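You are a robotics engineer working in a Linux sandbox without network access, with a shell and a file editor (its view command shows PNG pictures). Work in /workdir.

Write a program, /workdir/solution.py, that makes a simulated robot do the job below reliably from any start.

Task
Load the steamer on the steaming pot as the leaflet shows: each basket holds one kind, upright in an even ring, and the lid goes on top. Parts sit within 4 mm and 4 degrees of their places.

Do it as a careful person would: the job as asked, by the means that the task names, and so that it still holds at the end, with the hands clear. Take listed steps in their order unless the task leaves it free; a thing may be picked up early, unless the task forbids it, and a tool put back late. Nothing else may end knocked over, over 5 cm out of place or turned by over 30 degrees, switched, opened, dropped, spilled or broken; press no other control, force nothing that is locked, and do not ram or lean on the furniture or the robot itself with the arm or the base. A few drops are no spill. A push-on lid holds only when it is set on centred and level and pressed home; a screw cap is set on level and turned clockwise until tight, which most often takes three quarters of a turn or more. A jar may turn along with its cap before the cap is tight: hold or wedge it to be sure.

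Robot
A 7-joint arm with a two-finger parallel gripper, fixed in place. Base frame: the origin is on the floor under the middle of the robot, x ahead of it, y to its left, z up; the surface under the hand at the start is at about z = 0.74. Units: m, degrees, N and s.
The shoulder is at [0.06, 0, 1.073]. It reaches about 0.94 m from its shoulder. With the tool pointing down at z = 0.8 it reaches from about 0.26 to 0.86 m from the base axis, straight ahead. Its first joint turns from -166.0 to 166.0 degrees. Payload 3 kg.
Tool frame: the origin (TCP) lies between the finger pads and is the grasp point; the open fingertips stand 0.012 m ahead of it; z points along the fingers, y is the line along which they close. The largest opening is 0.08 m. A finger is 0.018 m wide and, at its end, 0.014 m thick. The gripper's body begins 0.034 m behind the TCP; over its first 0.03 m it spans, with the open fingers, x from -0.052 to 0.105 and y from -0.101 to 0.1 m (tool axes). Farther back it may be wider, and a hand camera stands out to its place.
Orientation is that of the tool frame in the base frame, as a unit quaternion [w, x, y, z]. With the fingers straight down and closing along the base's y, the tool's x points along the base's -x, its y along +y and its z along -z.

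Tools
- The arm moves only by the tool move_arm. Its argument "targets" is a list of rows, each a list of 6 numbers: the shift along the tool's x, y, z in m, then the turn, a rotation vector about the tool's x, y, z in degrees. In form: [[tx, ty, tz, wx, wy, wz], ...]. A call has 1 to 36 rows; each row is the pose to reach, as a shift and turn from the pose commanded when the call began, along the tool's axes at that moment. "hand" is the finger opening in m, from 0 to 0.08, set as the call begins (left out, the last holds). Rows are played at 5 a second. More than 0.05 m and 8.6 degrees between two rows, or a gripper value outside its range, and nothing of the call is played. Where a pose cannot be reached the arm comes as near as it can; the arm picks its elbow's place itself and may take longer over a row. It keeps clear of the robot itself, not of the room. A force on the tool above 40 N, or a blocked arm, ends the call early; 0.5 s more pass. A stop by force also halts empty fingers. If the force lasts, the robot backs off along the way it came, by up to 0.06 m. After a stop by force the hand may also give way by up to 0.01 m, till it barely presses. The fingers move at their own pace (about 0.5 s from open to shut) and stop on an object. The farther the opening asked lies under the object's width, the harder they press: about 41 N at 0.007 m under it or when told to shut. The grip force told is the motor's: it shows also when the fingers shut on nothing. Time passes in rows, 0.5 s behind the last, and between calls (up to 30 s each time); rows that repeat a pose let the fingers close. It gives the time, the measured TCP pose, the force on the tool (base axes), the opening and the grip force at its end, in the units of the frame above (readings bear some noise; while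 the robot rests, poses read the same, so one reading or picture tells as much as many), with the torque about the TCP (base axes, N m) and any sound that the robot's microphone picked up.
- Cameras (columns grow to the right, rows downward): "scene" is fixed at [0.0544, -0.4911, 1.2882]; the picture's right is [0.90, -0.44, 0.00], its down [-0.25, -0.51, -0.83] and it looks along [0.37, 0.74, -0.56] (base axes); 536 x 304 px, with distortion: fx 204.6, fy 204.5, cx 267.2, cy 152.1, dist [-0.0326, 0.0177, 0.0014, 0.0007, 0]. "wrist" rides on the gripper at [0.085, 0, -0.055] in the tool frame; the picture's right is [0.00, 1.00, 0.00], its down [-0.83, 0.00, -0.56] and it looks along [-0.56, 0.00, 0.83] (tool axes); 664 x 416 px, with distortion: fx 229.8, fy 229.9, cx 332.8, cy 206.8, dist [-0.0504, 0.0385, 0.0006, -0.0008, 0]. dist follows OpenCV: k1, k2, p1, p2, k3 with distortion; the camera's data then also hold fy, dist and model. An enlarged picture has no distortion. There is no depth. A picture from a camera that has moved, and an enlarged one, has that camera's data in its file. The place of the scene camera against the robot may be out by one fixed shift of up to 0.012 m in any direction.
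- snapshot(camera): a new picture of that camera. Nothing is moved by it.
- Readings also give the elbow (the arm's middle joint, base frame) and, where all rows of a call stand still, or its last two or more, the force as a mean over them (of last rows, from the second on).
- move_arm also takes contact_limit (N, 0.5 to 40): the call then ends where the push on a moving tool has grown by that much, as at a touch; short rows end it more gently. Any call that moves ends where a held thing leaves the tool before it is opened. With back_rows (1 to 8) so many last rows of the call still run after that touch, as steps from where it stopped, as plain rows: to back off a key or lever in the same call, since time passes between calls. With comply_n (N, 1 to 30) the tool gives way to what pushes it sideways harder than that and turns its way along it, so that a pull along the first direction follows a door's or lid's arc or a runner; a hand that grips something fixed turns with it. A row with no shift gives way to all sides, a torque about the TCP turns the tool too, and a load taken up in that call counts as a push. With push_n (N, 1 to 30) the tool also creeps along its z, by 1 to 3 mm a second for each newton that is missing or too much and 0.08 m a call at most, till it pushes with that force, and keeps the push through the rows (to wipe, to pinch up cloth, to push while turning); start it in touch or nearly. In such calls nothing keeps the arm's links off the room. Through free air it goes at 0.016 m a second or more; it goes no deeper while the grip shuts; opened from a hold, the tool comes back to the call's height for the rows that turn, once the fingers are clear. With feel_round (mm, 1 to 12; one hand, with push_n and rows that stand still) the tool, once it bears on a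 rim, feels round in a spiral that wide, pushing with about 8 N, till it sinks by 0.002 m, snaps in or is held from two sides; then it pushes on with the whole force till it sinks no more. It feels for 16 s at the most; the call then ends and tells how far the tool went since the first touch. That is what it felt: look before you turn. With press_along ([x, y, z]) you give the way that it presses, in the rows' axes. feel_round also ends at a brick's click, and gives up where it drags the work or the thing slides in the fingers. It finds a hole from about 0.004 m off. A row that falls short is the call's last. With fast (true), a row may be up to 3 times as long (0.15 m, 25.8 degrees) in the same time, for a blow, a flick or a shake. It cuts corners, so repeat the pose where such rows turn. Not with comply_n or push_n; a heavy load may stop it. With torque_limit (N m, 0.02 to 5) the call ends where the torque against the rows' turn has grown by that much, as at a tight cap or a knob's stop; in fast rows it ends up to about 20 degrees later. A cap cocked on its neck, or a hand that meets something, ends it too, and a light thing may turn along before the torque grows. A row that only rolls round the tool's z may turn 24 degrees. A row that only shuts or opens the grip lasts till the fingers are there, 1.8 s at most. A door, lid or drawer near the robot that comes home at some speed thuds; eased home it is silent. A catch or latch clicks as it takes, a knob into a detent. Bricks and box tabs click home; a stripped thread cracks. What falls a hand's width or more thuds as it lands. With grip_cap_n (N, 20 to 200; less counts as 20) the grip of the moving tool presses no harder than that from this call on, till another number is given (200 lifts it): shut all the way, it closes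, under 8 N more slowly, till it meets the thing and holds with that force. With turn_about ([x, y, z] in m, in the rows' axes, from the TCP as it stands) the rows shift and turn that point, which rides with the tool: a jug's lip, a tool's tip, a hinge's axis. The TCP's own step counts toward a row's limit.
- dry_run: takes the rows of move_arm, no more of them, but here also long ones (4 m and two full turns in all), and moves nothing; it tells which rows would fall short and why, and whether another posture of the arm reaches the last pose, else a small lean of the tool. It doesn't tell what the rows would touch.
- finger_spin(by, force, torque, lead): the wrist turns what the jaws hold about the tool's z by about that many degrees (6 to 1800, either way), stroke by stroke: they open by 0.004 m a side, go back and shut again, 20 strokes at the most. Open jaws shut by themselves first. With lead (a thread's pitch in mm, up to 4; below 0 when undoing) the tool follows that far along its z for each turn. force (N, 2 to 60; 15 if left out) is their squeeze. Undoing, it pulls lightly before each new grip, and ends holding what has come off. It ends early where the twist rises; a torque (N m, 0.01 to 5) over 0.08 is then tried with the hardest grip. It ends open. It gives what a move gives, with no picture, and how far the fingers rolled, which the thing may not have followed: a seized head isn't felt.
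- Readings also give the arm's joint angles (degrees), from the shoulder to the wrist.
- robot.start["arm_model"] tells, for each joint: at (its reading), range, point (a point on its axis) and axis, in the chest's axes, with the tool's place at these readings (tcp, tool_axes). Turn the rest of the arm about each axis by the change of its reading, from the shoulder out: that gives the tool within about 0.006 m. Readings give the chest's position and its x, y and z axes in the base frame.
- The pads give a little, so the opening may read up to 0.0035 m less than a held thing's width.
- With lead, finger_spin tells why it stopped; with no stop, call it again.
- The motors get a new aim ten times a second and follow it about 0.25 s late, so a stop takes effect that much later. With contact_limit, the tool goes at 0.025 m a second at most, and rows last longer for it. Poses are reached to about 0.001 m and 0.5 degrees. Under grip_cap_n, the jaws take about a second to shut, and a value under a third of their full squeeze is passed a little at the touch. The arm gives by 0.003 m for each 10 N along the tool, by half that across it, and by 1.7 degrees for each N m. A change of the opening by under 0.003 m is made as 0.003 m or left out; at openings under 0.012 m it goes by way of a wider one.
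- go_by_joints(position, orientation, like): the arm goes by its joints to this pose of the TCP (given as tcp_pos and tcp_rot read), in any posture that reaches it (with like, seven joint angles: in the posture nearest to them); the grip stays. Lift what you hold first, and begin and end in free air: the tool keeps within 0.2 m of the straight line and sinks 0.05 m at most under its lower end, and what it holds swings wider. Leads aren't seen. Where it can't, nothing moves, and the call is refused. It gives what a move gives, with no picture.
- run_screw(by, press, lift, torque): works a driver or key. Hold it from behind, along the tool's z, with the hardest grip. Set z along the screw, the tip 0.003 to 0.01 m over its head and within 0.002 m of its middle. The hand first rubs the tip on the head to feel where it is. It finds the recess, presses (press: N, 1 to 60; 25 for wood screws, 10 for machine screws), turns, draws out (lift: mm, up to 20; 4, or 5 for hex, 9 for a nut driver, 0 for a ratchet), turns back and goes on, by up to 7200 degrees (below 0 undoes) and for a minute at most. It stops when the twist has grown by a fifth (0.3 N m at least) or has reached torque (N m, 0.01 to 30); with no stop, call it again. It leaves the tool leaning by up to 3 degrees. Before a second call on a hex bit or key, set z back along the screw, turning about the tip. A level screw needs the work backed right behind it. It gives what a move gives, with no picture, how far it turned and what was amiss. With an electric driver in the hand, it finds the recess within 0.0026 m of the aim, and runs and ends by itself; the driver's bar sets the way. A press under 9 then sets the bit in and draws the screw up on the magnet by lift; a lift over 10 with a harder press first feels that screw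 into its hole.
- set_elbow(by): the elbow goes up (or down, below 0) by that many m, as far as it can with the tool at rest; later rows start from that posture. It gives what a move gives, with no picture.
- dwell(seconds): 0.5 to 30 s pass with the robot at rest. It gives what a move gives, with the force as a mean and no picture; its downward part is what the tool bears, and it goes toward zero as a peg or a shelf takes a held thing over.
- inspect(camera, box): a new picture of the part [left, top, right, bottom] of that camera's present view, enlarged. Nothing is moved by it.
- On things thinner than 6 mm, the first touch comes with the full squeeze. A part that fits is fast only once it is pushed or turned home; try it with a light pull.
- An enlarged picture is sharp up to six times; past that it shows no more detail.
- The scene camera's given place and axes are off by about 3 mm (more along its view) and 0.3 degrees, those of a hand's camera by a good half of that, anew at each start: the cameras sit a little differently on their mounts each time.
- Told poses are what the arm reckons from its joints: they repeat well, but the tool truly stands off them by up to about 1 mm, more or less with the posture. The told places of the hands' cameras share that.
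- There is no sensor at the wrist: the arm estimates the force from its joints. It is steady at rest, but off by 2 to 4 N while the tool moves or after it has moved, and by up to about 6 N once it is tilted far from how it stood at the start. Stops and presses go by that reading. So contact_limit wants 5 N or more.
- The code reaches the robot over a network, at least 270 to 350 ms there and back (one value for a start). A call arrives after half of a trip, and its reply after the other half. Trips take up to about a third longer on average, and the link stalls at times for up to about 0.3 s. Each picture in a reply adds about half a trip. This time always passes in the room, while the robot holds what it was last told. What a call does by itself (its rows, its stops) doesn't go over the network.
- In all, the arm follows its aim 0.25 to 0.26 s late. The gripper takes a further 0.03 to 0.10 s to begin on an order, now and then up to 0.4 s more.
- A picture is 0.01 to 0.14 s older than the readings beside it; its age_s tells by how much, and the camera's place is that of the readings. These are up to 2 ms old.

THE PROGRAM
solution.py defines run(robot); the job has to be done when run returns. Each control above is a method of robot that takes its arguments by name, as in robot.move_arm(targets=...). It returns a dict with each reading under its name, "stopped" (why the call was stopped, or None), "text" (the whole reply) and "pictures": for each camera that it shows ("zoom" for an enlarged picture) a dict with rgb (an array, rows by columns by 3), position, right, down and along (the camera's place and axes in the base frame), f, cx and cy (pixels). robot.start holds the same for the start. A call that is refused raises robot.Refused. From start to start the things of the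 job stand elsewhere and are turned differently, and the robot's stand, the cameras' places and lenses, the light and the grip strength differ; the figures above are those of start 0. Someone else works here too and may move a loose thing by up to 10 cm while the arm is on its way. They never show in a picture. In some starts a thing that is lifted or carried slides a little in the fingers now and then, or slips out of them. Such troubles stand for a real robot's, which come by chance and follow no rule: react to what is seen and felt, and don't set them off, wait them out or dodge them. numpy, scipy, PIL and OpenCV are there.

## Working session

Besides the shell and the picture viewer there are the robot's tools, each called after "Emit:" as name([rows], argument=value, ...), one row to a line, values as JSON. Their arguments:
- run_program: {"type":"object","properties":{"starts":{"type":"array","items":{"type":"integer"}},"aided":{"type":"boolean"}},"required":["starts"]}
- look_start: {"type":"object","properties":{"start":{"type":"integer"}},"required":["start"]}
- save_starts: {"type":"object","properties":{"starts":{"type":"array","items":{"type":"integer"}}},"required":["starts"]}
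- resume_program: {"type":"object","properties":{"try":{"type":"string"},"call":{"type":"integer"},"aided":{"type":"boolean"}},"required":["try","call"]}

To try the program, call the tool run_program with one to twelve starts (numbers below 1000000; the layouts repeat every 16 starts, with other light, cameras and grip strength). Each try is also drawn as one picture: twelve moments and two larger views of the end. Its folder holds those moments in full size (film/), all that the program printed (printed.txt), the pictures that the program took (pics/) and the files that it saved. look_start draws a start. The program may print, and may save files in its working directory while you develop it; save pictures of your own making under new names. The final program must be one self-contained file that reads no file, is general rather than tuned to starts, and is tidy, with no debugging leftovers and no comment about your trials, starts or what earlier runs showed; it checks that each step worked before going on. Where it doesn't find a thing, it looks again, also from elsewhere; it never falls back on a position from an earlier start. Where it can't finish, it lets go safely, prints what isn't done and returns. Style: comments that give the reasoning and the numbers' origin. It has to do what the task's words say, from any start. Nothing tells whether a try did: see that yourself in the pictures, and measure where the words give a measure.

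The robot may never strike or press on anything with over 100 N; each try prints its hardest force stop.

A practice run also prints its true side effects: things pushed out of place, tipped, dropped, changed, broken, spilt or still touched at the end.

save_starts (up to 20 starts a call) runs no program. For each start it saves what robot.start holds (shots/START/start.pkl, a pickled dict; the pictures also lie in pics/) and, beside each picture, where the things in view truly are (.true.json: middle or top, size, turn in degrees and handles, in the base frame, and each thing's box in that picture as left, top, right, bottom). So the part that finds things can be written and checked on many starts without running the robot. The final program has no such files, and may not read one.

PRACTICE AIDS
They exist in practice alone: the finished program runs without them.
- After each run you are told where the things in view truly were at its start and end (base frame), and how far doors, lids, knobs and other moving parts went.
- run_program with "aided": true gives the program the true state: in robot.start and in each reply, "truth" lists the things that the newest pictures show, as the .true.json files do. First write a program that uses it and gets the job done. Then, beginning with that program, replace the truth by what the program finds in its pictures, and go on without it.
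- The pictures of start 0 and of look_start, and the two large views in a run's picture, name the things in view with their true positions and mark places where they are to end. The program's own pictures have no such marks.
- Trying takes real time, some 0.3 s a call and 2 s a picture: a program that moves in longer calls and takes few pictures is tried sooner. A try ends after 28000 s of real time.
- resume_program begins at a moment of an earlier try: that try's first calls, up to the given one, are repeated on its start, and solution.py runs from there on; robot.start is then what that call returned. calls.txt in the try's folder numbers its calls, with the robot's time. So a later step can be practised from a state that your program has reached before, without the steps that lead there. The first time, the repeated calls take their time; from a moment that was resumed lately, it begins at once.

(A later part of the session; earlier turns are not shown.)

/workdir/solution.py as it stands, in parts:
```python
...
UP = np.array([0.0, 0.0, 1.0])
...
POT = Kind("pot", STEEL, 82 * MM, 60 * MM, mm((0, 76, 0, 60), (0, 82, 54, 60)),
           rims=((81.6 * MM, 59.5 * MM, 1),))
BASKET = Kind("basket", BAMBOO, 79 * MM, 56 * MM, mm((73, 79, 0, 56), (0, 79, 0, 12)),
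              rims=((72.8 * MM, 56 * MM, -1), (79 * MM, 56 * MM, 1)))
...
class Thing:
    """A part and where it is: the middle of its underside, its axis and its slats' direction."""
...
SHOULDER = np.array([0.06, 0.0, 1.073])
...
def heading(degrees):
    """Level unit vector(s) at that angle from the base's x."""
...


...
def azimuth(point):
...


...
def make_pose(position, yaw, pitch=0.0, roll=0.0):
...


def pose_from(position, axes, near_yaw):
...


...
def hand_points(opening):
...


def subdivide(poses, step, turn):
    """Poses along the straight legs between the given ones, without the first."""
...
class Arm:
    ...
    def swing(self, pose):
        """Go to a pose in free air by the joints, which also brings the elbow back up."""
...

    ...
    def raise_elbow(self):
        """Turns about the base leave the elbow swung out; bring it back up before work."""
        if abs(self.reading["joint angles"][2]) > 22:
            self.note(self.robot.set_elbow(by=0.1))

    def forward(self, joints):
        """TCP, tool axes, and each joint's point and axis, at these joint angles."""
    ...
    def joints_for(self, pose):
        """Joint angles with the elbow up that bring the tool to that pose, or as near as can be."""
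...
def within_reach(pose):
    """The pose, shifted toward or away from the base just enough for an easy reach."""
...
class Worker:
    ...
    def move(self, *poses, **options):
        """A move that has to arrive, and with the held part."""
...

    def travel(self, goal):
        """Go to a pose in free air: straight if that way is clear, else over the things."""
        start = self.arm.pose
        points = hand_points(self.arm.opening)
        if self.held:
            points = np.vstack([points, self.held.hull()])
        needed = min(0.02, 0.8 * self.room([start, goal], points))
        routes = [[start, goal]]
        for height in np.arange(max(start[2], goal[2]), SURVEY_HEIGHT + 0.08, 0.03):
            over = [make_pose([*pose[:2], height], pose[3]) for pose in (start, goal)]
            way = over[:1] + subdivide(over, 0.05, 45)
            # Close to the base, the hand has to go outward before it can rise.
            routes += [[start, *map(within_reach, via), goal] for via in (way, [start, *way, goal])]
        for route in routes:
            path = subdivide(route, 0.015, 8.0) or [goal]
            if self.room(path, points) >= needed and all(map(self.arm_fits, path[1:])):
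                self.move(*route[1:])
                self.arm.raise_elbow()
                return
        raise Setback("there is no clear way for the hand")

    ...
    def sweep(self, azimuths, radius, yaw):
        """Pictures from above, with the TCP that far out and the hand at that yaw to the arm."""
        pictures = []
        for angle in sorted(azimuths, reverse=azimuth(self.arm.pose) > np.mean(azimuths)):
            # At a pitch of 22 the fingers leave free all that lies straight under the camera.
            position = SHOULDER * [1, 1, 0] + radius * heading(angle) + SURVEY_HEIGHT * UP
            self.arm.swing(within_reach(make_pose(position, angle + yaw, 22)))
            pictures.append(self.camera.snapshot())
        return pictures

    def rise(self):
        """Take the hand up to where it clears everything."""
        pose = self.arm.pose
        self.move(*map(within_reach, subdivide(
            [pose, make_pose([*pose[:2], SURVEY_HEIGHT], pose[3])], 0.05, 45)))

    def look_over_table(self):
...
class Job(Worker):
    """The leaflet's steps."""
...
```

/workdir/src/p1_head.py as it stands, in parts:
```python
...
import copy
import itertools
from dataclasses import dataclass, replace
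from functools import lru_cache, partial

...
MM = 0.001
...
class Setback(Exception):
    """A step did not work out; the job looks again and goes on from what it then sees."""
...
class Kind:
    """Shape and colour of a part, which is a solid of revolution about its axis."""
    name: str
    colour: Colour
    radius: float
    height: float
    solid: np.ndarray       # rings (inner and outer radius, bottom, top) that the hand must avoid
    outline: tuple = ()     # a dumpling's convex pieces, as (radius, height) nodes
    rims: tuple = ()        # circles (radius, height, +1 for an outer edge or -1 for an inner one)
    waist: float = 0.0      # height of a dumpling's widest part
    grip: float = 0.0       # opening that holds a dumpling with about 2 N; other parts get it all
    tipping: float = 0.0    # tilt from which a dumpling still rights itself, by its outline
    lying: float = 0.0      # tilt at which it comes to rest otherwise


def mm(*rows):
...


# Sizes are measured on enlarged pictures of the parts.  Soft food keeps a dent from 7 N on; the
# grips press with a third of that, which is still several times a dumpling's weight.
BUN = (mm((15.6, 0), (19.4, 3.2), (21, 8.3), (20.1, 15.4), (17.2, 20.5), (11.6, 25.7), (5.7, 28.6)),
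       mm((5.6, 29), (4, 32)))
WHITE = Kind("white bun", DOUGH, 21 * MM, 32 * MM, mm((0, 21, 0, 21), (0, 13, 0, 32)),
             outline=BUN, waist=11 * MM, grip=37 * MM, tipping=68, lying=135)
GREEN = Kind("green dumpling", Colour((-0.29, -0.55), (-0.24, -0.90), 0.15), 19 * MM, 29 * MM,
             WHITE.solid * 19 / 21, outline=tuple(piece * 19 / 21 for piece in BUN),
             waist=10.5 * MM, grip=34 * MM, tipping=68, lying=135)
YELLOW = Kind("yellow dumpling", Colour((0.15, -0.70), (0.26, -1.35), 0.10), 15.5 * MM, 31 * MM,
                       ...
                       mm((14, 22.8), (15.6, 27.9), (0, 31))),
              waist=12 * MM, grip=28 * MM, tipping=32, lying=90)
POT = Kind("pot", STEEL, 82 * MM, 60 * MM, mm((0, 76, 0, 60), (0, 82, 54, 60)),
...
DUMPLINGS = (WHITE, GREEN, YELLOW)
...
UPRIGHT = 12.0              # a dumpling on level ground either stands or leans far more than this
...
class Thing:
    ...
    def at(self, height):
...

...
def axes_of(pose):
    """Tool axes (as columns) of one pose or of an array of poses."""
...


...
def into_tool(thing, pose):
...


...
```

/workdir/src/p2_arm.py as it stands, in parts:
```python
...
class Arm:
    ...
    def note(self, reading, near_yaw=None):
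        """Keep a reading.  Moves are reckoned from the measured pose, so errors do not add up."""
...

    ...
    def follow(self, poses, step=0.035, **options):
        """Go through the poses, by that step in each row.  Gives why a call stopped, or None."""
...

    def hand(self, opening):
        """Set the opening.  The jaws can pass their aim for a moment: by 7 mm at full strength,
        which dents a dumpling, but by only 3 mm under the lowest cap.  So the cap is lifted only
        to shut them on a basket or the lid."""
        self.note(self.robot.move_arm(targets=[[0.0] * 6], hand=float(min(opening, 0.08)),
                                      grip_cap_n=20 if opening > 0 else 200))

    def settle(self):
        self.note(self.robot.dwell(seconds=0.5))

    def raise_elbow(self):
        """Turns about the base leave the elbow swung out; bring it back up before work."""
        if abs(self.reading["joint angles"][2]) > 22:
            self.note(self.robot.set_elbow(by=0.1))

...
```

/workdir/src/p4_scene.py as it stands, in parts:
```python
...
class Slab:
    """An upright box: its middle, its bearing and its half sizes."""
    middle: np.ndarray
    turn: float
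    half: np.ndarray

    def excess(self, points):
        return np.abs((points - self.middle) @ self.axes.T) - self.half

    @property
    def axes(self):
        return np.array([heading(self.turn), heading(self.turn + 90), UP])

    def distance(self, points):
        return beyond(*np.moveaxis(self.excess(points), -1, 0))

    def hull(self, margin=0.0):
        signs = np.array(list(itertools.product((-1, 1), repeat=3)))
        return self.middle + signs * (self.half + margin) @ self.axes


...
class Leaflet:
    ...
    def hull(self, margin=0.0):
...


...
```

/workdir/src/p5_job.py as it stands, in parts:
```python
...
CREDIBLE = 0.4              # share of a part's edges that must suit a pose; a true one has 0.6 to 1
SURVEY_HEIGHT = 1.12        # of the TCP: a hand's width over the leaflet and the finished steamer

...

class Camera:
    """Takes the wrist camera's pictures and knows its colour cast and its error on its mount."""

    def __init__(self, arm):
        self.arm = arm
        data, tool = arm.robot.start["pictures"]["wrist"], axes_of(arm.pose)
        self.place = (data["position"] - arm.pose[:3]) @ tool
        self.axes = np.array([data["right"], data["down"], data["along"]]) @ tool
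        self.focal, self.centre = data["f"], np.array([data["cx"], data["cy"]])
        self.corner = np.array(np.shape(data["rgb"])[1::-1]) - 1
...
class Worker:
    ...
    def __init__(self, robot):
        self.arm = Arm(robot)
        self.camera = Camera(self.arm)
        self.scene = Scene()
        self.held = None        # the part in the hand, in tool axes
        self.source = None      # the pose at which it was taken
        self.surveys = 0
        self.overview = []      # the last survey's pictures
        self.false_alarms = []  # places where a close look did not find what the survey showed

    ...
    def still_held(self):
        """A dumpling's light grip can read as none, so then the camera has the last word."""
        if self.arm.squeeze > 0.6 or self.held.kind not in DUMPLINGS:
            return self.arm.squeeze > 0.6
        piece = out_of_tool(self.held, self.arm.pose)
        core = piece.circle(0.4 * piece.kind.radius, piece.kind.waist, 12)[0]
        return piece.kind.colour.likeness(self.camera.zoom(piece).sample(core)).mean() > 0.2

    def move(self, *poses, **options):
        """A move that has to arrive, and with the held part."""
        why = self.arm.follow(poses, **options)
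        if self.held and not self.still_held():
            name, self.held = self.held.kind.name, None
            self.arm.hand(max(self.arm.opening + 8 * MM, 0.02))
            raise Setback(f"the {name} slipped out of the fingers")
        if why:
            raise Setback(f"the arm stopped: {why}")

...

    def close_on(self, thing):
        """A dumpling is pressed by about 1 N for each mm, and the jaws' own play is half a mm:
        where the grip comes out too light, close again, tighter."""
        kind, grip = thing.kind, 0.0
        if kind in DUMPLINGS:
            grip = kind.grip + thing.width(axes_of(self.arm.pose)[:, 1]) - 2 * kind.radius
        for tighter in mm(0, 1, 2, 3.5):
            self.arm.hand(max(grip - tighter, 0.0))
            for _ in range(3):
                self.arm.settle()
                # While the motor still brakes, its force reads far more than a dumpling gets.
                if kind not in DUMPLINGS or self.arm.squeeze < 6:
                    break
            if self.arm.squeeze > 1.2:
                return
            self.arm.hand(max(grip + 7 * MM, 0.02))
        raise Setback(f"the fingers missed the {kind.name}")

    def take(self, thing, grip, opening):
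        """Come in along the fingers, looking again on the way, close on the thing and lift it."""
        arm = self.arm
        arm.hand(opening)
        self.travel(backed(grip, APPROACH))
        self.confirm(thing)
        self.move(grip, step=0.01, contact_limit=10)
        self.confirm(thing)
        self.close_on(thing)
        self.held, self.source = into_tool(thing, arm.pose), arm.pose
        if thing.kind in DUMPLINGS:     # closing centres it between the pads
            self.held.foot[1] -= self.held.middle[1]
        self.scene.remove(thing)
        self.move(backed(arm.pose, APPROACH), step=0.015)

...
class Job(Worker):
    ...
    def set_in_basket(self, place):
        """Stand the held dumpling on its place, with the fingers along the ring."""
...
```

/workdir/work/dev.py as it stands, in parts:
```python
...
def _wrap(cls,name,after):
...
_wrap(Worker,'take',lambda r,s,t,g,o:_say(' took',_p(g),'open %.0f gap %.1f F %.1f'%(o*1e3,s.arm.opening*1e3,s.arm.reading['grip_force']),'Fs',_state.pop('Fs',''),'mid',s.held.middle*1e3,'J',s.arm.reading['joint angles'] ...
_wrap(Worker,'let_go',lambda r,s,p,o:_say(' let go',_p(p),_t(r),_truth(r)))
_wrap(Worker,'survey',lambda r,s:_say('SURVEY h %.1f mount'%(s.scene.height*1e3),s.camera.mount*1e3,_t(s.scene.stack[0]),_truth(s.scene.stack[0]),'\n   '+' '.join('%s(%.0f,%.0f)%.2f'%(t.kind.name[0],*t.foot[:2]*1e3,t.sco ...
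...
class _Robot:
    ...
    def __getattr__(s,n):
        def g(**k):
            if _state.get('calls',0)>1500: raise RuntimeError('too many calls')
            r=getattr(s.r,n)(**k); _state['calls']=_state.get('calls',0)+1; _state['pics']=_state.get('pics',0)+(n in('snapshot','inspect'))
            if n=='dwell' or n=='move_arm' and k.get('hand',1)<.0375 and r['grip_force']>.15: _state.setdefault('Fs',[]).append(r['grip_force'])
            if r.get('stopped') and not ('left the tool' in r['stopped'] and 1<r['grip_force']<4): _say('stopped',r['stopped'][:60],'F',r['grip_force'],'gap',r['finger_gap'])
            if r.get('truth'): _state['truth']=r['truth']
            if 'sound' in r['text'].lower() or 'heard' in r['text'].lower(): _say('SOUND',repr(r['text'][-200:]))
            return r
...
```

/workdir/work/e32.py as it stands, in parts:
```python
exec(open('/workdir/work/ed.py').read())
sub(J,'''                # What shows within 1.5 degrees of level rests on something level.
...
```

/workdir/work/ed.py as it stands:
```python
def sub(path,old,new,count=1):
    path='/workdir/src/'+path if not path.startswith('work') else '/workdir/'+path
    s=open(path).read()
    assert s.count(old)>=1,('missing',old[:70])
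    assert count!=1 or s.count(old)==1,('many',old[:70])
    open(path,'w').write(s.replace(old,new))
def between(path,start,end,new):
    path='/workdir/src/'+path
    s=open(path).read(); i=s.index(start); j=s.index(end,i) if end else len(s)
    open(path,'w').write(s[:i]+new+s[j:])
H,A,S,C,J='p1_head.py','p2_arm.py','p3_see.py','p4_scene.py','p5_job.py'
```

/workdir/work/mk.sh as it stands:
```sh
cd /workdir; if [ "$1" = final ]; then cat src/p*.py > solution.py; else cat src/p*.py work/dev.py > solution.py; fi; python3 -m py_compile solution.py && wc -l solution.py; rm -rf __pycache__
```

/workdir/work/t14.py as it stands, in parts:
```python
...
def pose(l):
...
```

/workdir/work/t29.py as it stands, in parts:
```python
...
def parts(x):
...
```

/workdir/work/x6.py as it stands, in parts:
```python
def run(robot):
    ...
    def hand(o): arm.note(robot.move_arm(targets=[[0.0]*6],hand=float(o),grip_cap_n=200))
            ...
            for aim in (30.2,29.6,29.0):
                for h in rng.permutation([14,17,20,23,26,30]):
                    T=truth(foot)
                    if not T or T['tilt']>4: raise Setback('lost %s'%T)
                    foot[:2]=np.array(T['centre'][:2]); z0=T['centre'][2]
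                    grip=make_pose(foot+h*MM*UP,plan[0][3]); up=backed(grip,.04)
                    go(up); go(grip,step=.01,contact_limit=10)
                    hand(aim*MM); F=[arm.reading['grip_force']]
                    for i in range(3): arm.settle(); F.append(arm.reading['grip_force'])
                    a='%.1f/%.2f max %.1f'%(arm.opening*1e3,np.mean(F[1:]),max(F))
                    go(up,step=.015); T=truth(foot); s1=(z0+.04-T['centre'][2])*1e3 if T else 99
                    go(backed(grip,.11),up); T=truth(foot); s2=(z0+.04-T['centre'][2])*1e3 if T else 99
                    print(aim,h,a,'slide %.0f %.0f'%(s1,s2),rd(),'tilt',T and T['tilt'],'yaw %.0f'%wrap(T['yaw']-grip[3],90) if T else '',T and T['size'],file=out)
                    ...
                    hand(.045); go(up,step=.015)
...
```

Emit:
run_program(starts=[47,53,49], aided=true)

```text
start 47: the program ran to its end; ended at 1075 s after 797 calls; force stops 0; side effects: none; picture: runs/032_start47/film.png
truly, at the start (base frame, m): steaming pot middle [0.494, 0.461, 0.77], turned -42.0 degrees; bamboo basket middle [0.404, 0.644, 0.768], turned -41.0 degrees; white bun middle [0.6, 0.251, 0.766], turned -166.0 degrees; white bun middle [0.668, 0.286, 0.766], turned -166.0 degrees; white bun middle [0.687, 0.025, 0.756], turned 12.0 degrees; white bun middle [0.801, 0.132, 0.756], turned -177.0 degrees; bamboo basket middle [0.294, 0.834, 0.768], turned -132.0 degrees; round green dumpling middle [0.806, 0.345, 0.759], turned -111.0 degrees; round green dumpling middle [0.57, 0.314, 0.764], turned -125.0 degrees; round green dumpling middle [0.609, 0.068, 0.754], turned -47.0 degrees; round green dumpling middle [0.454, 0.238, 0.754], turned 123.0 degrees;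 bamboo basket middle [0.265, 0.513, 0.768], turned 35.0 degrees; open yellow dumpling middle [0.624, 0.458, 0.755], turned 45.0 degrees; open yellow dumpling middle [0.785, 0.263, 0.765], turned -27.0 degrees; open yellow dumpling middle [0.514, 0.166, 0.755], turned 95.0 degrees; open yellow dumpling middle [0.678, 0.161, 0.765], turned 63.0 degrees
truly, at the end (base frame, m): steaming pot middle [0.494, 0.461, 0.77], turned -42.0 degrees; bamboo basket middle [0.404, 0.644, 0.768], turned -41.0 degrees; white bun middle [0.6, 0.251, 0.766], turned -166.0 degrees; white bun middle [0.668, 0.286, 0.766], turned -166.0 degrees; white bun middle [0.687, 0.025, 0.756], turned 12.0 degrees; white bun middle [0.801, 0.132, 0.756], turned -177.0 degrees; bamboo basket middle [0.294, 0.834, 0.768], turned -132.0 degrees; round green dumpling middle [0.807, 0.346, 0.759], turned -112.0 degrees; round green dumpling middle [0.57, 0.314, 0.764], turned -125.0 degrees; round green dumpling middle [0.609, 0.068, 0.754], turned -47.0 degrees; round green dumpling middle [0.454, 0.238, 0.754], turned 123.0 degrees; bamboo basket middle [0.265, 0.513, 0.768], turned 35.0 degrees; open yellow dumpling middle [0.624, 0.458, 0.755], turned 45.0 degrees; open yellow dumpling middle [0.786, 0.257, 0.765], turned -32.0 degrees; open yellow dumpling middle [0.518, 0.165, 0.755], turned 104.0 degrees; open yellow dumpling middle [0.678, 0.16, 0.765], turned 57.0 degrees

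start 53: the program ran to its end; ended at 1116 s after 806 calls; force stops 0; side effects: none; picture: runs/032_start53/film.png
truly, at the start (base frame, m): steaming pot middle [0.351, 0.384, 0.77], turned -48.0 degrees; bamboo basket middle [0.246, 0.588, 0.768], turned -46.0 degrees; white bun middle [0.693, 0.331, 0.756], turned 91.0 degrees; white bun middle [0.656, 0.175, 0.766], turned 163.0 degrees; white bun middle [0.606, 0.226, 0.766], turned 119.0 degrees; white bun middle [0.268, 0.218, 0.756], turned -159.0 degrees; bamboo basket middle [0.133, 0.809, 0.768], turned 26.0 degrees; round green dumpling middle [0.364, 0.206, 0.764], turned -64.0 degrees; round green dumpling middle [0.193, 0.32, 0.754], turned 27.0 degrees; round green dumpling middle [0.472, 0.097, 0.764], turned 18.0 degrees; round green dumpling middle [0.482, 0.264, 0.764], turned -140.0 degrees; bamboo basket middle [0.127, 0.445, 0.768], turned 41.0 degrees; open yellow dumpling middle [0.592, 0.319, 0.765], turned -173.0 degrees; open yellow dumpling middle [0.758, 0.17, 0.755], turned 115.0 degrees; open yellow dumpling middle [0.473, 0.376, 0.755], turned -130.0 degrees; open yellow dumpling middle [0.411, 0.038, 0.755], turned -158.0 degrees
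truly, at the end (base frame, m): steaming pot middle [0.351, 0.384, 0.77], turned -48.0 degrees; bamboo basket middle [0.246, 0.588, 0.768], turned -46.0 degrees; white bun middle [0.693, 0.331, 0.756], turned 91.0 degrees; white bun middle [0.656, 0.175, 0.766], turned 163.0 degrees; white bun middle [0.606, 0.226, 0.766], turned 119.0 degrees; white bun middle [0.268, 0.218, 0.756], turned -159.0 degrees; bamboo basket middle [0.133, 0.809, 0.768], turned 26.0 degrees; round green dumpling middle [0.364, 0.206, 0.764], turned -64.0 degrees; round green dumpling middle [0.193, 0.32, 0.754], turned 27.0 degrees; round green dumpling middle [0.472, 0.097, 0.764], turned 18.0 degrees; round green dumpling middle [0.532, 0.183, 0.764], turned -143.0 degrees; bamboo basket middle [0.127, 0.445, 0.768], turned 41.0 degrees; open yellow dumpling middle [0.589, 0.316, 0.765], turned 180.0 degrees; open yellow dumpling middle [0.761, 0.168, 0.755], turned 102.0 degrees; open yellow dumpling middle [0.473, 0.376, 0.755], turned -130.0 degrees; open yellow dumpling middle [0.407, 0.041, 0.755], turned -166.0 degrees

start 49: the program ran to its end; ended at 1409 s after 1054 calls; force stops 0; side effects: none; picture: runs/032_start49/film.png
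truly, at the start (base frame, m): steaming pot middle [0.555, 0.018, 0.77], turned -96.0 degrees; bamboo basket middle [0.622, 0.224, 0.768], turned -85.0 degrees; white bun middle [0.493, -0.269, 0.766], turned -13.0 degrees; white bun middle [0.325, -0.076, 0.756], turned 165.0 degrees; white bun middle [0.394, 0.087, 0.756], turned -113.0 degrees; white bun middle [0.711, -0.193, 0.756], turned 13.0 degrees; bamboo basket middle [0.618, 0.438, 0.768], turned -22.0 degrees; round green dumpling middle [0.387, -0.323, 0.764], turned 129.0 degrees; round green dumpling middle [0.4, -0.088, 0.76], turned -12.0 degrees; round green dumpling middle [0.326, -0.143, 0.754], turned -106.0 degrees; round green dumpling middle [0.378, -0.243, 0.764], turned -9.0 degrees; bamboo basket middle [0.397, 0.231, 0.768], turned -9.0 degrees; open yellow dumpling middle [0.348, -0.451, 0.755], turned -154.0 degrees; open yellow dumpling middle [0.478, -0.436, 0.755], turned -162.0 degrees; open yellow dumpling middle [0.554, -0.262, 0.765], turned 27.0 degrees; open yellow dumpling middle [0.696, -0.274, 0.755], turned -153.0 degrees
truly, at the end (base frame, m): steaming pot middle [0.555, 0.018, 0.77], turned -96.0 degrees; bamboo basket middle [0.622, 0.224, 0.768], turned -85.0 degrees; white bun middle [0.493, -0.269, 0.766], turned -13.0 degrees; white bun middle [0.325, -0.076, 0.756], turned 165.0 degrees; white bun middle [0.394, 0.087, 0.756], turned -113.0 degrees; white bun middle [0.711, -0.193, 0.756], turned 13.0 degrees; bamboo basket middle [0.618, 0.438, 0.768], turned -22.0 degrees; round green dumpling middle [0.387, -0.323, 0.764], turned 129.0 degrees; round green dumpling middle [0.4, -0.088, 0.759], turned -12.0 degrees; round green dumpling middle [0.326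, -0.143, 0.754], turned -106.0 degrees; round green dumpling middle [0.378, -0.243, 0.764], turned -9.0 degrees; bamboo basket middle [0.397, 0.231, 0.768], turned -9.0 degrees; open yellow dumpling middle [0.349, -0.436, 0.755], turned -154.0 degrees; open yellow dumpling middle [0.477, -0.436, 0.755], turned -150.0 degrees; open yellow dumpling middle [0.553, -0.238, 0.765], turned 31.0 degrees; open yellow dumpling middle [0.69, -0.262, 0.755], turned -154.0 degrees
```

```bash
cd /workdir && cat > work/x6r.py <<'EOF'
import sys,glob,collections,numpy as np
D=collections.defaultdict(list)
for f in sorted(glob.glob('runs/%s_*/log.txt'%sys.argv[1])):
    for l in open(f):
        w=l.split()
        if w[0] in('STOP','skip'): print(f[5:16],l.strip()[:170]); continue
        if w[0]=='#': continue
        g,F=map(float,w[2].split('/')); D[float(w[0]),int(w[1])].append((g-float(w[0]),F,float(w[4]),float(w[6]),float(w[7]),w[10]))
for k in sorted(D,reverse=True):
    print(k,' '.join(('o' if g<-.8 else '+' if g>.7 else '')+'%.1f%s:%s'%(F,'!' if m>5 else '','X' if s2>25 and s1>25 else 'DROP' if s2>25 else '%.0f'%s2) for g,F,m,s1,s2,t in D[k]))
EOF
python3 work/x6r.py 032; tail -5 runs/032_start53/log.txt
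```

```text
032_start47 skip lost None
032_start49 skip lost None
(30.2, 30) 0.1:X 0.0:X 0.0:X 0.0:X 0.1:X 0.1:X 0.1:X 0.1:X 0.1:X o1.6:0
(30.2, 26) 0.0:X 0.7:0 0.1:X 0.1:X 0.3:0 0.0:X 0.2:X 0.1:X 0.0:X o1.5:-1
(30.2, 23) 0.1:X 0.0:X 0.1:X 0.1:X 0.0:X 0.4:1 0.4:X 0.0:X 0.1:X 0.8:0
(30.2, 20) 0.0:X 0.1:X 0.1:X 0.6:0 0.1:X o2.2:0 0.2:X 0.1:X 0.5:X o2.0:1
(30.2, 17) 0.3:X 0.1:X 0.4:X 0.1:X 0.1:X 0.7:1 0.4:7 0.1:X 0.1:X 0.3:7
(30.2, 14) 0.0:X 0.1:X 0.8:X 0.1:X 0.0:X 0.1:X 0.3:X 0.1:X 0.0:X o1.8:0
(29.6, 30) 0.2:X 0.4:X 0.1:X 1.4:0 0.1:X 0.2:X 0.3:X o1.9:-1 0.2:X 0.3:-1
(29.6, 26) 0.5:-1 0.2:X 0.1:X 1.2:0 0.1:X 0.3:X 0.1:X 0.3:X 0.3:X o1.9:0
(29.6, 23) 0.3:X 0.1:X 0.4:X 0.6:1 0.1:X 0.4:X 0.3:11 0.0:X 0.4:X 1.0:0
(29.6, 20) 0.7:4 0.3:X 0.1:X 0.5:X 0.0:X 0.9:4 0.3:X 0.1:X 0.6:5 0.6:4
(29.6, 17) 0.4:X 0.3:X 0.1:X 0.4:DROP 0.0:X 0.4:X 0.4:10 0.1:X 0.3:X +0.0:X
(29.6, 14) 0.1:X 0.9:11 0.2:X o2.1:-1 0.0:X 0.3:X 0.5:X 0.1:X 0.1:X o1.7:-1
(29.0, 30) o2.2:0 9.0!:X o2.2:-1 +2.0:0 0.6:0 0.9:0 1.0:-1 0.8:0 0.8:-1 0.5:X
(29.0, 26) 1.4:0 5.9!:0 1.0:0 1.1:0 o2.5:-1 1.0:1 +2.4:0 +2.8:-1 0.0:X 0.3:X
(29.0, 23) +1.5:0 1.0:1 4.7!:X o2.3:0 1.0:-1 o2.2:0 0.8:0 0.8:1 0.4:X 0.5:0
(29.0, 20) 0.9:-1 0.8!:DROP o2.3:-1 0.9:3 o2.3:1 o2.2:-1 o2.2:-1 0.7:3 0.2:4 0.5:X
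(29.0, 17) o7.0!:6 1.0:6 0.8:4 1.0:6 0.7:5 0.7:1 0.4:7 1.1:7 0.8:6 0.4:X
(29.0, 14) 0.4:-1 0.4:DROP 1.0:0 0.5:-1 o2.3:0 0.6:-1 0.7:5 0.6:10 0.2:X 0.3:X
29.0 23 29.0/0.47 max 0.8 slide 1 0 29.1/1.1 tilt 0 yaw 16 [0.031, 0.031, 0.031]
29.0 30 29.1/0.47 max 0.6 slide 40 40 29.1/0.1 tilt 0 yaw 16 [0.031, 0.031, 0.031]
29.0 26 29.1/0.30 max 0.5 slide 40 40 29.1/0.1 tilt 0 yaw 16 [0.031, 0.031, 0.031]
29.0 17 29.3/0.43 max 0.6 slide 40 40 29.1/0.2 tilt 0 yaw 16 [0.031, 0.031, 0.031]
29.0 14 29.3/0.27 max 0.6 slide 40 40 29.1/0.1 tilt 0 yaw 16 [0.031, 0.031, 0.031]
```

```bash
cd /workdir && rm -rf work/src_032 && cp -r src work/src_032 && grep -n "waist\|grip_point\|\.grip\b" src/*.py | cut -c1-170; python3 - <<'EOF'
exec(open('/workdir/work/ed.py').read())
sub(H,'''    waist: float = 0.0      # height of a dumpling's widest part
    grip: float = 0.0       # opening that holds a dumpling with about 2 N; other parts get it all
''','''    waist: float = 0.0      # height at which a dumpling is best held
''')
sub(H,'''# Sizes are measured on enlarged pictures of the parts.  Soft food keeps a dent from 7 N on; the
# grips press with a third of that, which is still several times a dumpling's weight.
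''','''# Sizes are measured on enlarged pictures of the parts.  A bun is held where it is widest; an open
# dumpling, whose wall is straight, so high up that the pads take its frill as well.
''')
sub(H,"outline=BUN, waist=11 * MM, grip=37 * MM, tipping=68, lying=135)","outline=BUN, waist=11 * MM, tipping=68, lying=135)")
sub(H,"waist=10.5 * MM, grip=34 * MM, tipping=68, lying=135)","waist=10.5 * MM, tipping=68, lying=135)")
sub(H,"waist=12 * MM, grip=28 * MM, tipping=32, lying=90)","waist=18 * MM, tipping=32, lying=90)")
sub(H,"import itertools\n","import itertools\nfrom collections import Counter\n")
between(A,"    def hand(self, opening):","    def raise_elbow(self):",'''    def hand(self, opening):
        self.note(self.robot.move_arm(targets=[[0.0] * 6], hand=float(min(opening, 0.08))))

    def feel(self):
        """The grip force to about 0.15 N: a single reading is twice as far off, and the motor's
        brief peaks are left out."""
        forces = []
        for _ in range(4):
            self.note(self.robot.dwell(seconds=0.5))
            forces.append(self.squeeze if self.squeeze < 4 or self.opening < 0.02 else 0.0)
        return np.mean(forces)

''')
between(J,"    def close_on(self, thing):","    def take(self, thing, grip, opening):",'''    def close_on(self, thing):
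        """Shut the jaws on a basket or the lid, but close them on a dumpling by feel."""
        arm, kind = self.arm, thing.kind
        opening = arm.opening
        if kind in DUMPLINGS:
            # Food keeps a dent from 7 N on, and the jaws press with 20 N where they are held back
            # by over 1 mm.  So each stroke ends only a little deeper than the last, till the grip
            # just carries; a poor hold, or a kind that has slipped before, gets a little more.
            needed = LIGHT_GRIP * (1 + min(self.slips[kind] + 2 * (not self.square_on(thing)), 3) / 3)
            width, depth = thing.width(axes_of(arm.pose)[:, 1]), 0.7 * MM
            while depth < 7 * MM:
                arm.hand(width - depth + 4 * MM)        # the jaws make no stroke under 3 mm
                arm.hand(width - depth)
                lacking = needed - arm.feel()
                if lacking < 0:
                    return
                depth += max((lacking + 0.1) / SOFTNESS, 0.4 * MM)
        else:
            arm.hand(0.0)
            if arm.feel() > LIGHT_GRIP:
                return
        arm.hand(opening)
        raise Setback(f"the fingers missed the {kind.name}")

    def square_on(self, piece):
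        """Whether the hand stands over an upright dumpling, with its waist well within the pads."""
        waist = into_tool(piece, self.arm.pose).at(piece.kind.waist)
        return (piece.tilt < UPRIGHT and abs(self.arm.pose[4]) < UPRIGHT
                and abs(waist[0]) < 5 * MM and waist[2] < 11 * MM)

''')
sub(J,'''        if self.arm.squeeze > 0.6 or self.held.kind not in DUMPLINGS:
            return self.arm.squeeze > 0.6
''','''        pressing = self.arm.squeeze > 0.4       # empty fingers read up to 0.3 N
        if pressing or self.held.kind not in DUMPLINGS:
            return pressing
''')
sub(J,'''            name, self.held = self.held.kind.name, None
            self.arm.hand(max(self.arm.opening + 8 * MM, 0.02))
            raise Setback(f"the {name} slipped out of the fingers")
''','''            kind, self.held = self.held.kind, None
            self.slips[kind] += 1
            self.arm.hand(max(self.arm.opening + 8 * MM, 0.02))
            raise Setback(f"the {kind.name} slipped out of the fingers")
''')
sub(J,'''        self.surveys = 0
''','''        self.slips = Counter()  # how often each kind has slipped out of the fingers
        self.surveys = 0
''')
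sub(J,'''SURVEY_HEIGHT = 1.12 ''','''LIGHT_GRIP = 0.6            # the least force that carries a dumpling safely
SOFTNESS = 0.7 / MM         # how the grip force grows as the pads sink into one
SURVEY_HEIGHT = 1.12 ''')
EOF
grep -n "firm" src/p5_job.py
```

```text
src/p1_head.py:79:    waist: float = 0.0      # height of a dumpling's widest part
src/p1_head.py:94:             outline=BUN, waist=11 * MM, grip=37 * MM, tipping=68, lying=135)
src/p1_head.py:97:             waist=10.5 * MM, grip=34 * MM, tipping=68, lying=135)
src/p1_head.py:102:              waist=12 * MM, grip=28 * MM, tipping=32, lying=90)
src/p1_head.py:146:    def grip_point(self):
src/p1_head.py:147:        """A dumpling's waist; one that lies on its side is gripped nearer its middle."""
src/p1_head.py:148:        return self.at(self.kind.waist if self.tilt < 60 else self.kind.height / 2.4)
src/p5_job.py:135:        core = piece.circle(0.4 * piece.kind.radius, piece.kind.waist, 12)[0]
src/p5_job.py:388:            grip = kind.grip + thing.width(axes_of(self.arm.pose)[:, 1]) - 2 * kind.radius
src/p5_job.py:466:            pose = make_pose(piece.grip_point, yaw, pitch)
src/p5_job.py:475:            # The pads reach 12 mm past the TCP; the waist best lies about halfway there.
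src/p5_job.py:486:            pose, hold = make_pose(piece.grip_point, *choice[:3]), choice[3:] * MM
339:    def confirm(self, thing):
423:        self.confirm(thing)
425:        self.confirm(thing)
585:        self.confirm(self.scene.stack[-1])
597:            firm = np.linalg.norm(self.held.middle) < 8 * MM and abs(self.arm.pose[4]) < 12
598:            if firm and piece.tilt < UPRIGHT and self.set_in_basket(place):
708:        self.confirm(self.scene.stack[-1])
```

```bash
cd /workdir && python3 - <<'EOF'
exec(open('/workdir/work/ed.py').read())
between(A,"    def feel(self):","    def raise_elbow(self):",'''    def feel(self):
        """A light grip's force to about 0.15 N: a single reading is twice as far off.  The motor's
        brief peaks, which say nothing of the grip, count as none."""
        forces = []
        for _ in range(4):
            self.note(self.robot.dwell(seconds=0.5))
            forces.append(self.squeeze if self.squeeze < 4 else 0.0)
        return np.mean(forces)

''')
between(J,"    def close_on(self, thing):","    def take(self, thing, grip, opening):",'''    def close_on(self, thing):
        """Shut the jaws on a basket or the lid, but close them on a dumpling by feel."""
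        arm, kind = self.arm, thing.kind
        opening = arm.opening
        if kind in DUMPLINGS:
            # Food keeps a dent from 7 N on, and the jaws press with 20 N once they are held back
            # by 1 mm.  So each stroke ends only a little deeper than the last, till the grip just
            # carries.  A poor hold, or a kind that has slipped before, gets up to twice as much.
            doubts = self.slips[kind] + 2 * (not squarely(thing, arm.pose))
            needed = LIGHT_GRIP * min(1 + doubts / 4, 2)
            width, depth = thing.width(axes_of(arm.pose)[:, 1]), 0.7 * MM
            while depth < 7 * MM:
                arm.hand(width - depth + 4 * MM)        # the jaws make no stroke under 3 mm
                arm.hand(width - depth)
                lacking = needed - arm.feel()
                if lacking < 0:
                    return
                depth += max((lacking + 0.1) / STIFFNESS, 0.4 * MM)
        else:
            arm.hand(0.0)
            arm.follow([])
            if arm.squeeze > LIGHT_GRIP:
                return
        arm.hand(opening)
        raise Setback(f"the fingers missed the {kind.name}")

''')
sub(J,"            arm.follow([])\n","            arm.settle()\n")
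sub(A,"    def feel(self):",'''    def settle(self):
        self.note(self.robot.dwell(seconds=0.5))

    def feel(self):''')
sub(A,'''            self.note(self.robot.dwell(seconds=0.5))
            forces''','''            self.settle()
            forces''')
sub(J,"SOFTNESS = 0.7 / MM         # how","STIFFNESS = 0.7 / MM        # how")
sub(J,'''class Camera:
''','''def squarely(piece, pose):
    """Whether a hand at that pose takes an upright dumpling from above, well within the pads."""
    waist = into_tool(piece, pose).at(piece.kind.waist)
    return max(piece.tilt, abs(pose[4])) < UPRIGHT and abs(waist[0]) < 5 * MM and waist[2] < 11 * MM


class Camera:
''')
sub(J,'''            firm = np.linalg.norm(self.held.middle) < 8 * MM and abs(self.arm.pose[4]) < 12
            if firm and piece.tilt < UPRIGHT and self.set_in_basket(place):
''','''            if squarely(piece, self.source) and self.set_in_basket(place):
''')
sub('work/dev.py',"_state.get('calls',0)>1500","_state.get('calls',0)>2600")
sub('work/dev.py',"""            if n=='dwell' or n=='move_arm' and k.get('hand',1)<.0375 and r['grip_force']>.15: _state.setdefault('Fs',[]).append(r['grip_force'])
""","")
sub('work/dev.py',"_wrap(Worker,'let_go'","_wrap(Arm,'feel',lambda r,s:_state.update(Fs=_state.get('Fs','')+'%.1f/%.2f '%(s.opening*1e3,r)))\n_wrap(Worker,'let_go'")
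EOF
sh work/mk.sh; grep -n "STOP\|SETBACK\|took\|let go" runs/025_start59/dev.txt | cut -c1-330 | tail -32 | head -22
```

```text
2169 solution.py
154: 897.0 c506 p152  let go [433.4 373.2 918.3 138.6   0.    0. ] yellow [433.2 374.  900.6] tilt 1.0 turn 44.3  | err [0.1 1.3 1.1] true tilt 0 yaw -178.0
160: 930.1 c524 p158  took [707.8 -49.8 756.8 -88.2   0.    0. ] open 45 gap 28.8 F 1.8 Fs [1.7, 1.7] mid [0.6 0.  3.5] J [10.7, 38.5, -16.3, 103.5, 15.9, 40.5, 74.0]
163: 945.6 c532 p160  let go [429.8 326.  918.   40.6   0.    0. ] yellow [429.7 326.1 900.2] tilt 0.1 turn 129.4  | err [-1.3  0.   0.7] true tilt 0 yaw -52.0
169: 981.8 c552 p168  took [430.4 326.9 917.  217.    0.    0. ] open 45 gap 28.6 F 2.1 Fs [2.5, 2.4] mid [-0.4 -0.   3.7] J [28.6, -2.5, 12.7, 135.6, 0.9, 46.7, -176.3]
172: 991.4 c559 p170  let go [429.2 325.5 918.8 210.6   0.    0. ] yellow [428.9 325.9 900.6] tilt 0.8 turn -6.1  | err [-0.3  0.8  1.1] true tilt 0 yaw -58.0
176:1007.9 c567 p174 SETBACK the yellow dumpling is not where it was ag 0.00
177:1007.9 c567 p174 SETBACK no yellow dumpling is to be had ag 0.00
185:1141.1 c620 p194  took [379.4 256.9 759.2  48.8 -19.3   0. ] open 39 gap 27.4 F 4.1 Fs [2.7, 1.1, 3.8, 3.0] mid [-6.8  0.   8. ] J [-8.2, 16.7, 30.0, 147.7, -121.7, -1.3, 92.7]
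186:1151.6 c625 p194  let go [414.3 117.5 762.   49.  -15.    0. ] yellow [419.1 123.9 742. ] tilt 4.5 turn 0.3  | err [0.9 0.8 2.4] true tilt 0 yaw 12.0
187:1156.4 c629 p195 STOP it fell short goal [391.6 148.6 826.9 -40.8   0.    0. ] at [393.3 107.3 823.9  27.5  -0.8  -0.3] [62.1, 30.4, -55.2, 137.9, -130.4, -32.9, 119.2] [0.3, -1.4, 0.0] 'out of reach, approached as far as the arm can: row 4 (row 4: joint 6, 7 at its end (1 is at the shoulder); short by 0.006 m and 7.0 degree
188:1156.4 c629 p195 SETBACK the arm stopped: it fell short ag 0.76
189:1157.4 c630 p195 STOP it fell short goal [392.9 107.3 853.9  27.5  -0.8  -0.3] at [392.3 106.7 830.4  27.8  -1.2  -0.1] [63.0, 29.0, -56.4, 138.5, -131.3, -32.9, 119.4] [-0.2, -1.2, -0.7] 'out of reach, approached as far as the arm can: row 1 (row 1: joint 6, 7 at its end (1 is at the shoulder); short by 0.009 m and 1.0 degr
190:1158.4 c631 p195 STOP it fell short goal [ 392.3  106.7 1120.    27.8    0.     0. ] at [391.6 106.  833.3  28.1  -1.7   0.1] [63.1, 28.0, -56.7, 139.0, -131.6, -32.5, 118.8] [0.2, -0.6, -0.2] 'out of reach, approached as far as the arm can: row 1 (row 1: joint 6, 7 at its end (1 is at the shoulder); short by 0.021 m and 0.0
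191:1158.4 c631 p195 SETBACK the arm stopped: it fell short ag 0.76
192:1159.4 c632 p195 STOP it fell short goal [390.8 105.6 863.3  28.1  -1.7   0.1] at [390.6 105.1 839.3  28.1  -2.3  -0.3] [64.7, 26.8, -58.3, 139.6, -132.7, -32.1, 119.7] [-0.2, -2.0, -0.5] 'out of reach, approached as far as the arm can: row 1 (row 1: joint 6, 7 at its end (1 is at the shoulder); short by 0.009 m and 1.0 degr
193:1160.5 c633 p195 STOP it fell short goal [ 390.6  105.1 1120.    28.1    0.     0. ] at [390.4 104.4 843.5  28.1  -2.3  -0.3] [66.0, 26.7, -59.8, 139.7, -133.0, -32.7, 119.8] [0.3, -1.8, -0.9] 'out of reach, approached as far as the arm can: row 1 (row 1: joint 6, 7 at its end (1 is at the shoulder); short by 0.02 m and 0.0 
194:1160.5 c633 p195 SETBACK the arm stopped: it fell short ag 0.76
195:1161.5 c634 p195 STOP it fell short goal [389.3 104.  873.5  28.1  -2.3  -0.3] at [388.9 104.  848.9  28.1  -2.8  -0.2] [67.5, 25.7, -61.5, 140.3, -133.3, -32.7, 119.8] [0.9, -0.5, 0.2] 'out of reach, approached as far as the arm can: row 1 (row 1: joint 6, 7 at its end (1 is at the shoulder); short by 0.009 m and 1.0 degree
196:1162.6 c635 p195 STOP it fell short goal [ 388.9  104.  1120.    28.1    0.     0. ] at [388.  103.  852.1  28.1  -3.3  -0. ] [67.9, 24.7, -62.2, 140.8, -133.7, -32.4, 119.8] [0.8, -0.4, -0.5] 'out of reach, approached as far as the arm can: row 1 (row 1: joint 6, 7 at its end (1 is at the shoulder); short by 0.019 m and 1.0
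197:1162.6 c635 p195 SETBACK the arm stopped: it fell short ag 0.76
198:1163.7 c636 p195 STOP it fell short goal [388.6 102.9 882.1  28.1  -3.3  -0. ] at [387.2 102.3 857.8  28.8  -3.9  -0.4] [70.2, 23.8, -64.6, 141.4, -134.5, -32.2, 119.8] [0.7, -0.9, 0.5] 'out of reach, approached as far as the arm can: row 1 (row 1: joint 6, 7 at its end (1 is at the shoulder); short by 0.009 m and 1.0 degree
199:1164.7 c637 p195 STOP it fell short goal [ 387.2  102.3 1120.    28.8   -0.     0. ] at [386.7 101.7 860.8  28.6  -3.9  -0.4] [71.5, 23.8, -66.0, 141.5, -134.5, -32.7, 119.8] [0.6, -1.5, -0.5] 'out of reach, approached as far as the arm can: row 1 (row 1: joint 6, 7 at its end (1 is at the shoulder); short by 0.019 m and 1.0
```

```bash
cd /workdir && python3 - <<'EOF'
exec(open('/workdir/work/ed.py').read())
sub(A,'''    def raise_elbow(self):''','''    @property
    def turned_over(self):
        """Near the base the arm may turn its wrist over, where its joints soon reach their ends."""
        return abs(self.reading["joint angles"][4]) > 100

    def raise_elbow(self):''')
sub(A,'''        if abs(self.reading["joint angles"][2]) > 22:''','''        if abs(self.reading["joint angles"][2]) > 22:''')
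sub(J,'''        start = self.arm.pose
        points = hand_points(self.arm.opening)
        if self.held:
            points = np.vstack([points, self.held.hull()])
        needed''','''        if self.arm.turned_over:
            self.swing_up()
        start, points = self.arm.pose, self.riding_points()
        needed''')
sub(J,'''    def travel(self, goal):''','''    def riding_points(self):
        """Points over the hand and what it holds."""
        points = hand_points(self.arm.opening)
        return np.vstack([points, self.held.hull()]) if self.held else points

    def swing_up(self):
        """Go up by the joints, which gets out of any posture, on the way that has the most room."""
        arm, points = self.arm, self.riding_points()

        def room(goal):
            way = np.linspace(arm.reading["joint angles"], arm.joints_for(goal), 16)[1:]
            return self.room([pose_from(*arm.forward(joints)[:2], 0.0) for joints in way], points)

        arm.swing(max((overhead(azimuth(arm.pose) + angle, radius, yaw)
                       for angle, radius, yaw in itertools.product(
                           (0, -25, 25), (0.5, 0.35), (0, 60, -60, 120, 180))), key=room))

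    def travel(self, goal):''')
sub(J,'''            # At a pitch of 22 the fingers leave free all that lies straight under the camera.
            position = SHOULDER * [1, 1, 0] + radius * heading(angle) + SURVEY_HEIGHT * UP
            self.arm.swing(within_reach(make_pose(position, angle + yaw, 22)))
''','''            self.arm.swing(overhead(angle, radius, yaw))
''')
sub(J,'''def squarely(piece, pose):''','''def overhead(angle, radius, yaw):
    """A pose over everything, at that azimuth and distance, with the hand at that yaw to the arm.
    At a pitch of 22 the fingers leave free all that lies straight under the camera."""
    position = SHOULDER * [1, 1, 0] + radius * heading(angle) + SURVEY_HEIGHT * UP
    return within_reach(make_pose(position, angle + yaw, 22))


def squarely(piece, pose):''')
sub(J,'''        """Pictures from above, with the TCP that far out and the hand at that yaw to the arm."""''','''        """Pictures from above, beginning at the nearer end."""''')
sub(J,'''        self.move(*map(within_reach, subdivide(
            [pose, make_pose([*pose[:2], SURVEY_HEIGHT], pose[3])], 0.05, 45)))
''','''        way = subdivide([pose, make_pose([*pose[:2], SURVEY_HEIGHT], pose[3])], 0.05, 45)
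        if self.arm.turned_over or self.arm.follow(map(within_reach, way)):
            self.swing_up()
''')
EOF
cat > work/x7.py <<'EOF'


def run(robot):
    r=robot.move_arm(targets=[[0.0]*6]); print(robot.start.keys(), r['joint angles'])
    robot.start.update({k:v for k,v in r.items() if k not in robot.start or k=='pictures'})
    job=Job(robot); arm=job.arm
    job.scene.stack=[Thing(POT,np.array([.4,.35,.74]),UP)]+[Thing(BASKET,np.array([.4,.35,.792+i*.048]),UP) for i in range(3)]
    print('before',arm.pose.round(3),arm.reading['joint angles'],arm.turned_over)
    t=arm.reading['time']; job.rise()
    print('after',arm.pose.round(3),arm.reading['joint angles'],arm.reading['time']-t,arm.reading['stopped'])
EOF
cat src/p*.py work/x7.py > solution.py; python3 -m py_compile solution.py; rm -rf __pycache__; grep -n "class Scene" -A45 src/p4_scene.py | head -80; grep -o "steaming pot[^;]*" runs/025_start59/*.txt | head -2
```

```text
271:class Scene:
272-    """What is known to stand on the table, and how much room it leaves."""
273-
274-    def __init__(self):
275-        self.height = TABLE_HEIGHT
276-        self.table = self.slate = self.leaflet = self.clutter = None
277-        self.stack = []         # the pot and what has been set on it for good
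278-        self.loaded = []        # the dumplings in the top basket
279-        self.loose = []
280-
281-    def remove(self, thing):
282-        self.loose = [other for other in self.loose if other is not thing]
283-        self.loaded = [other for other in self.loaded if other is not thing]
284-
285-    def still_loose(self, kind):
286-        """How many dumplings of that kind have yet to go into a basket."""
287-        later = DUMPLINGS.index(kind) + 2 - len(self.stack)
288-        return 0 if later < 0 else dict(LAYERS)[kind] - (0 if later else len(self.loaded))
289-
290-    def shift_steamer(self, shift, turn=0.0):
291-        for thing in self.stack + self.loaded:
292-            thing.foot, thing.turn = thing.foot + shift * [1, 1, 0], thing.turn + turn
293-
294-    def handles(self):
295-        pot = self.stack[0]
296-        return Slab(pot.at(HANDLE_HEIGHT), pot.turn, mm(26, 107, 8))
297-
298-    def room(self, points, without=None):
299-        """How far each point lies from all but the ground and the one thing left out."""
300-        middle = points.reshape(-1, 3).mean(axis=0)
301-        reach = np.linalg.norm(points - middle, axis=-1).max() + FAR
302-        things = [thing for thing in self.stack + self.loaded + self.loose if thing is not without
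303-                  and np.linalg.norm(thing.middle - middle) < reach + 1.2 * thing.kind.radius]
304-        things += [self.clutter, self.leaflet, self.handles()]
305-        return np.min([thing.distance(points) for thing in things], axis=0).clip(max=FAR)
306-
307-    def above_ground(self, points):
308-        """Height over the table or the slate, whose edges are known to about 3 mm."""
309-        on_slate = self.slate.excess(points)[..., :2].max(axis=-1) < 3 * MM
310-        return points[..., 2] - self.height - SLATE_THICKNESS * on_slate
311-
312-    def ground_under(self, middle):
313-        """The least and the greatest height of a dumpling's lowest point.  With its middle past
314-        the slate's edge, it tips till it touches the table."""
315-        for thing in self.loose + self.stack[-1:]:
316-            if thing.kind is BASKET and apart(middle, thing.foot) < BASKET_INNER:
```

Emit:
resume_program(try="025_start59", call=629, aided=true)

```text
start 59: the program crashed; ended at 1158 s after 1 calls; force stops 0; side effects: none; picture: runs/033_start59/film.png
truly, at the start (base frame, m): steaming pot middle [0.465, 0.346, 0.77], turned -42.0 degrees; bamboo basket middle [0.369, 0.533, 0.768], turned -47.0 degrees; white bun middle [0.787, 0.053, 0.756], turned -165.0 degrees; white bun middle [0.687, 0.116, 0.766], turned -88.0 degrees; white bun middle [0.568, 0.13, 0.766], turned -9.0 degrees; white bun middle [0.655, 0.038, 0.766], turned -8.0 degrees; bamboo basket middle [0.29, 0.743, 0.768], turned 69.0 degrees; round green dumpling middle [0.823, 0.315, 0.754], turned -84.0 degrees; round green dumpling middle [0.343, 0.235, 0.754], turned 103.0 degrees; round green dumpling middle [0.81, 0.126, 0.759], turned 179.0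 degrees; round green dumpling middle [0.679, 0.253, 0.764], turned 145.0 degrees; bamboo basket middle [0.231, 0.414, 0.768], turned 42.0 degrees; open yellow dumpling middle [0.75, 0.299, 0.755], turned -56.0 degrees; open yellow dumpling middle [0.708, -0.051, 0.755], turned 179.0 degrees; open yellow dumpling middle [0.396, 0.182, 0.755], turned 5.0 degrees; open yellow dumpling middle [0.536, -0.006, 0.755], turned 131.0 degrees
truly, at the end (base frame, m): steaming pot middle [0.465, 0.346, 0.77], turned -42.0 degrees; bamboo basket middle [0.465, 0.345, 0.82], turned -42.0 degrees; bamboo basket middle [0.465, 0.346, 0.916], turned 138.0 degrees; bamboo basket middle [0.465, 0.346, 0.868], turned -41.0 degrees; open yellow dumpling middle [0.481, 0.383, 0.915], turned 51.0 degrees; open yellow dumpling middle [0.429, 0.325, 0.915], turned -58.0 degrees; open yellow dumpling middle [0.419, 0.124, 0.755], turned 12.0 degrees; open yellow dumpling middle [0.433, 0.373, 0.915], turned -178.0 degrees; open yellow dumpling middle [0.505, 0.341, 0.915], turned 10.0 degrees; bamboo lid middle [0.112, 0.579, 0.769], turned -32.0 degrees; square board middle [0.633, 0.159, 0.745], turned -45.0 degrees
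dict_keys(['stopped', 'text', 'time', 'tcp_pos', 'tcp_rot', 'force', 'wrist_torque', 'finger_gap', 'grip_force', 'joint angles', 'elbow', 'out of reach, approached as far as the arm can', "joints allow a turn about the tool's z of", 'chest position', 'chest axes', 'truth', 'pictures', 'arm_model']) [62.0, 30.3, -55.1, 137.9, -130.4, -32.9, 119.1]
Traceback (most recent call last):
  File "solution.py", line 2135, in run
    job=Job(robot); arm=job.arm
  File "solution.py", line 1415, in __init__
    self.camera = Camera(self.arm)
                  ~~~~~~^^^^^^^^^^
  File "solution.py", line 1356, in __init__
    data, tool = arm.robot.start["pictures"]["wrist"], axes_of(arm.pose)
                 ~~~~~~~~~~~~~~~~~~~~~~~~~~~^^^^^^^^^
KeyError: 'wrist'
```

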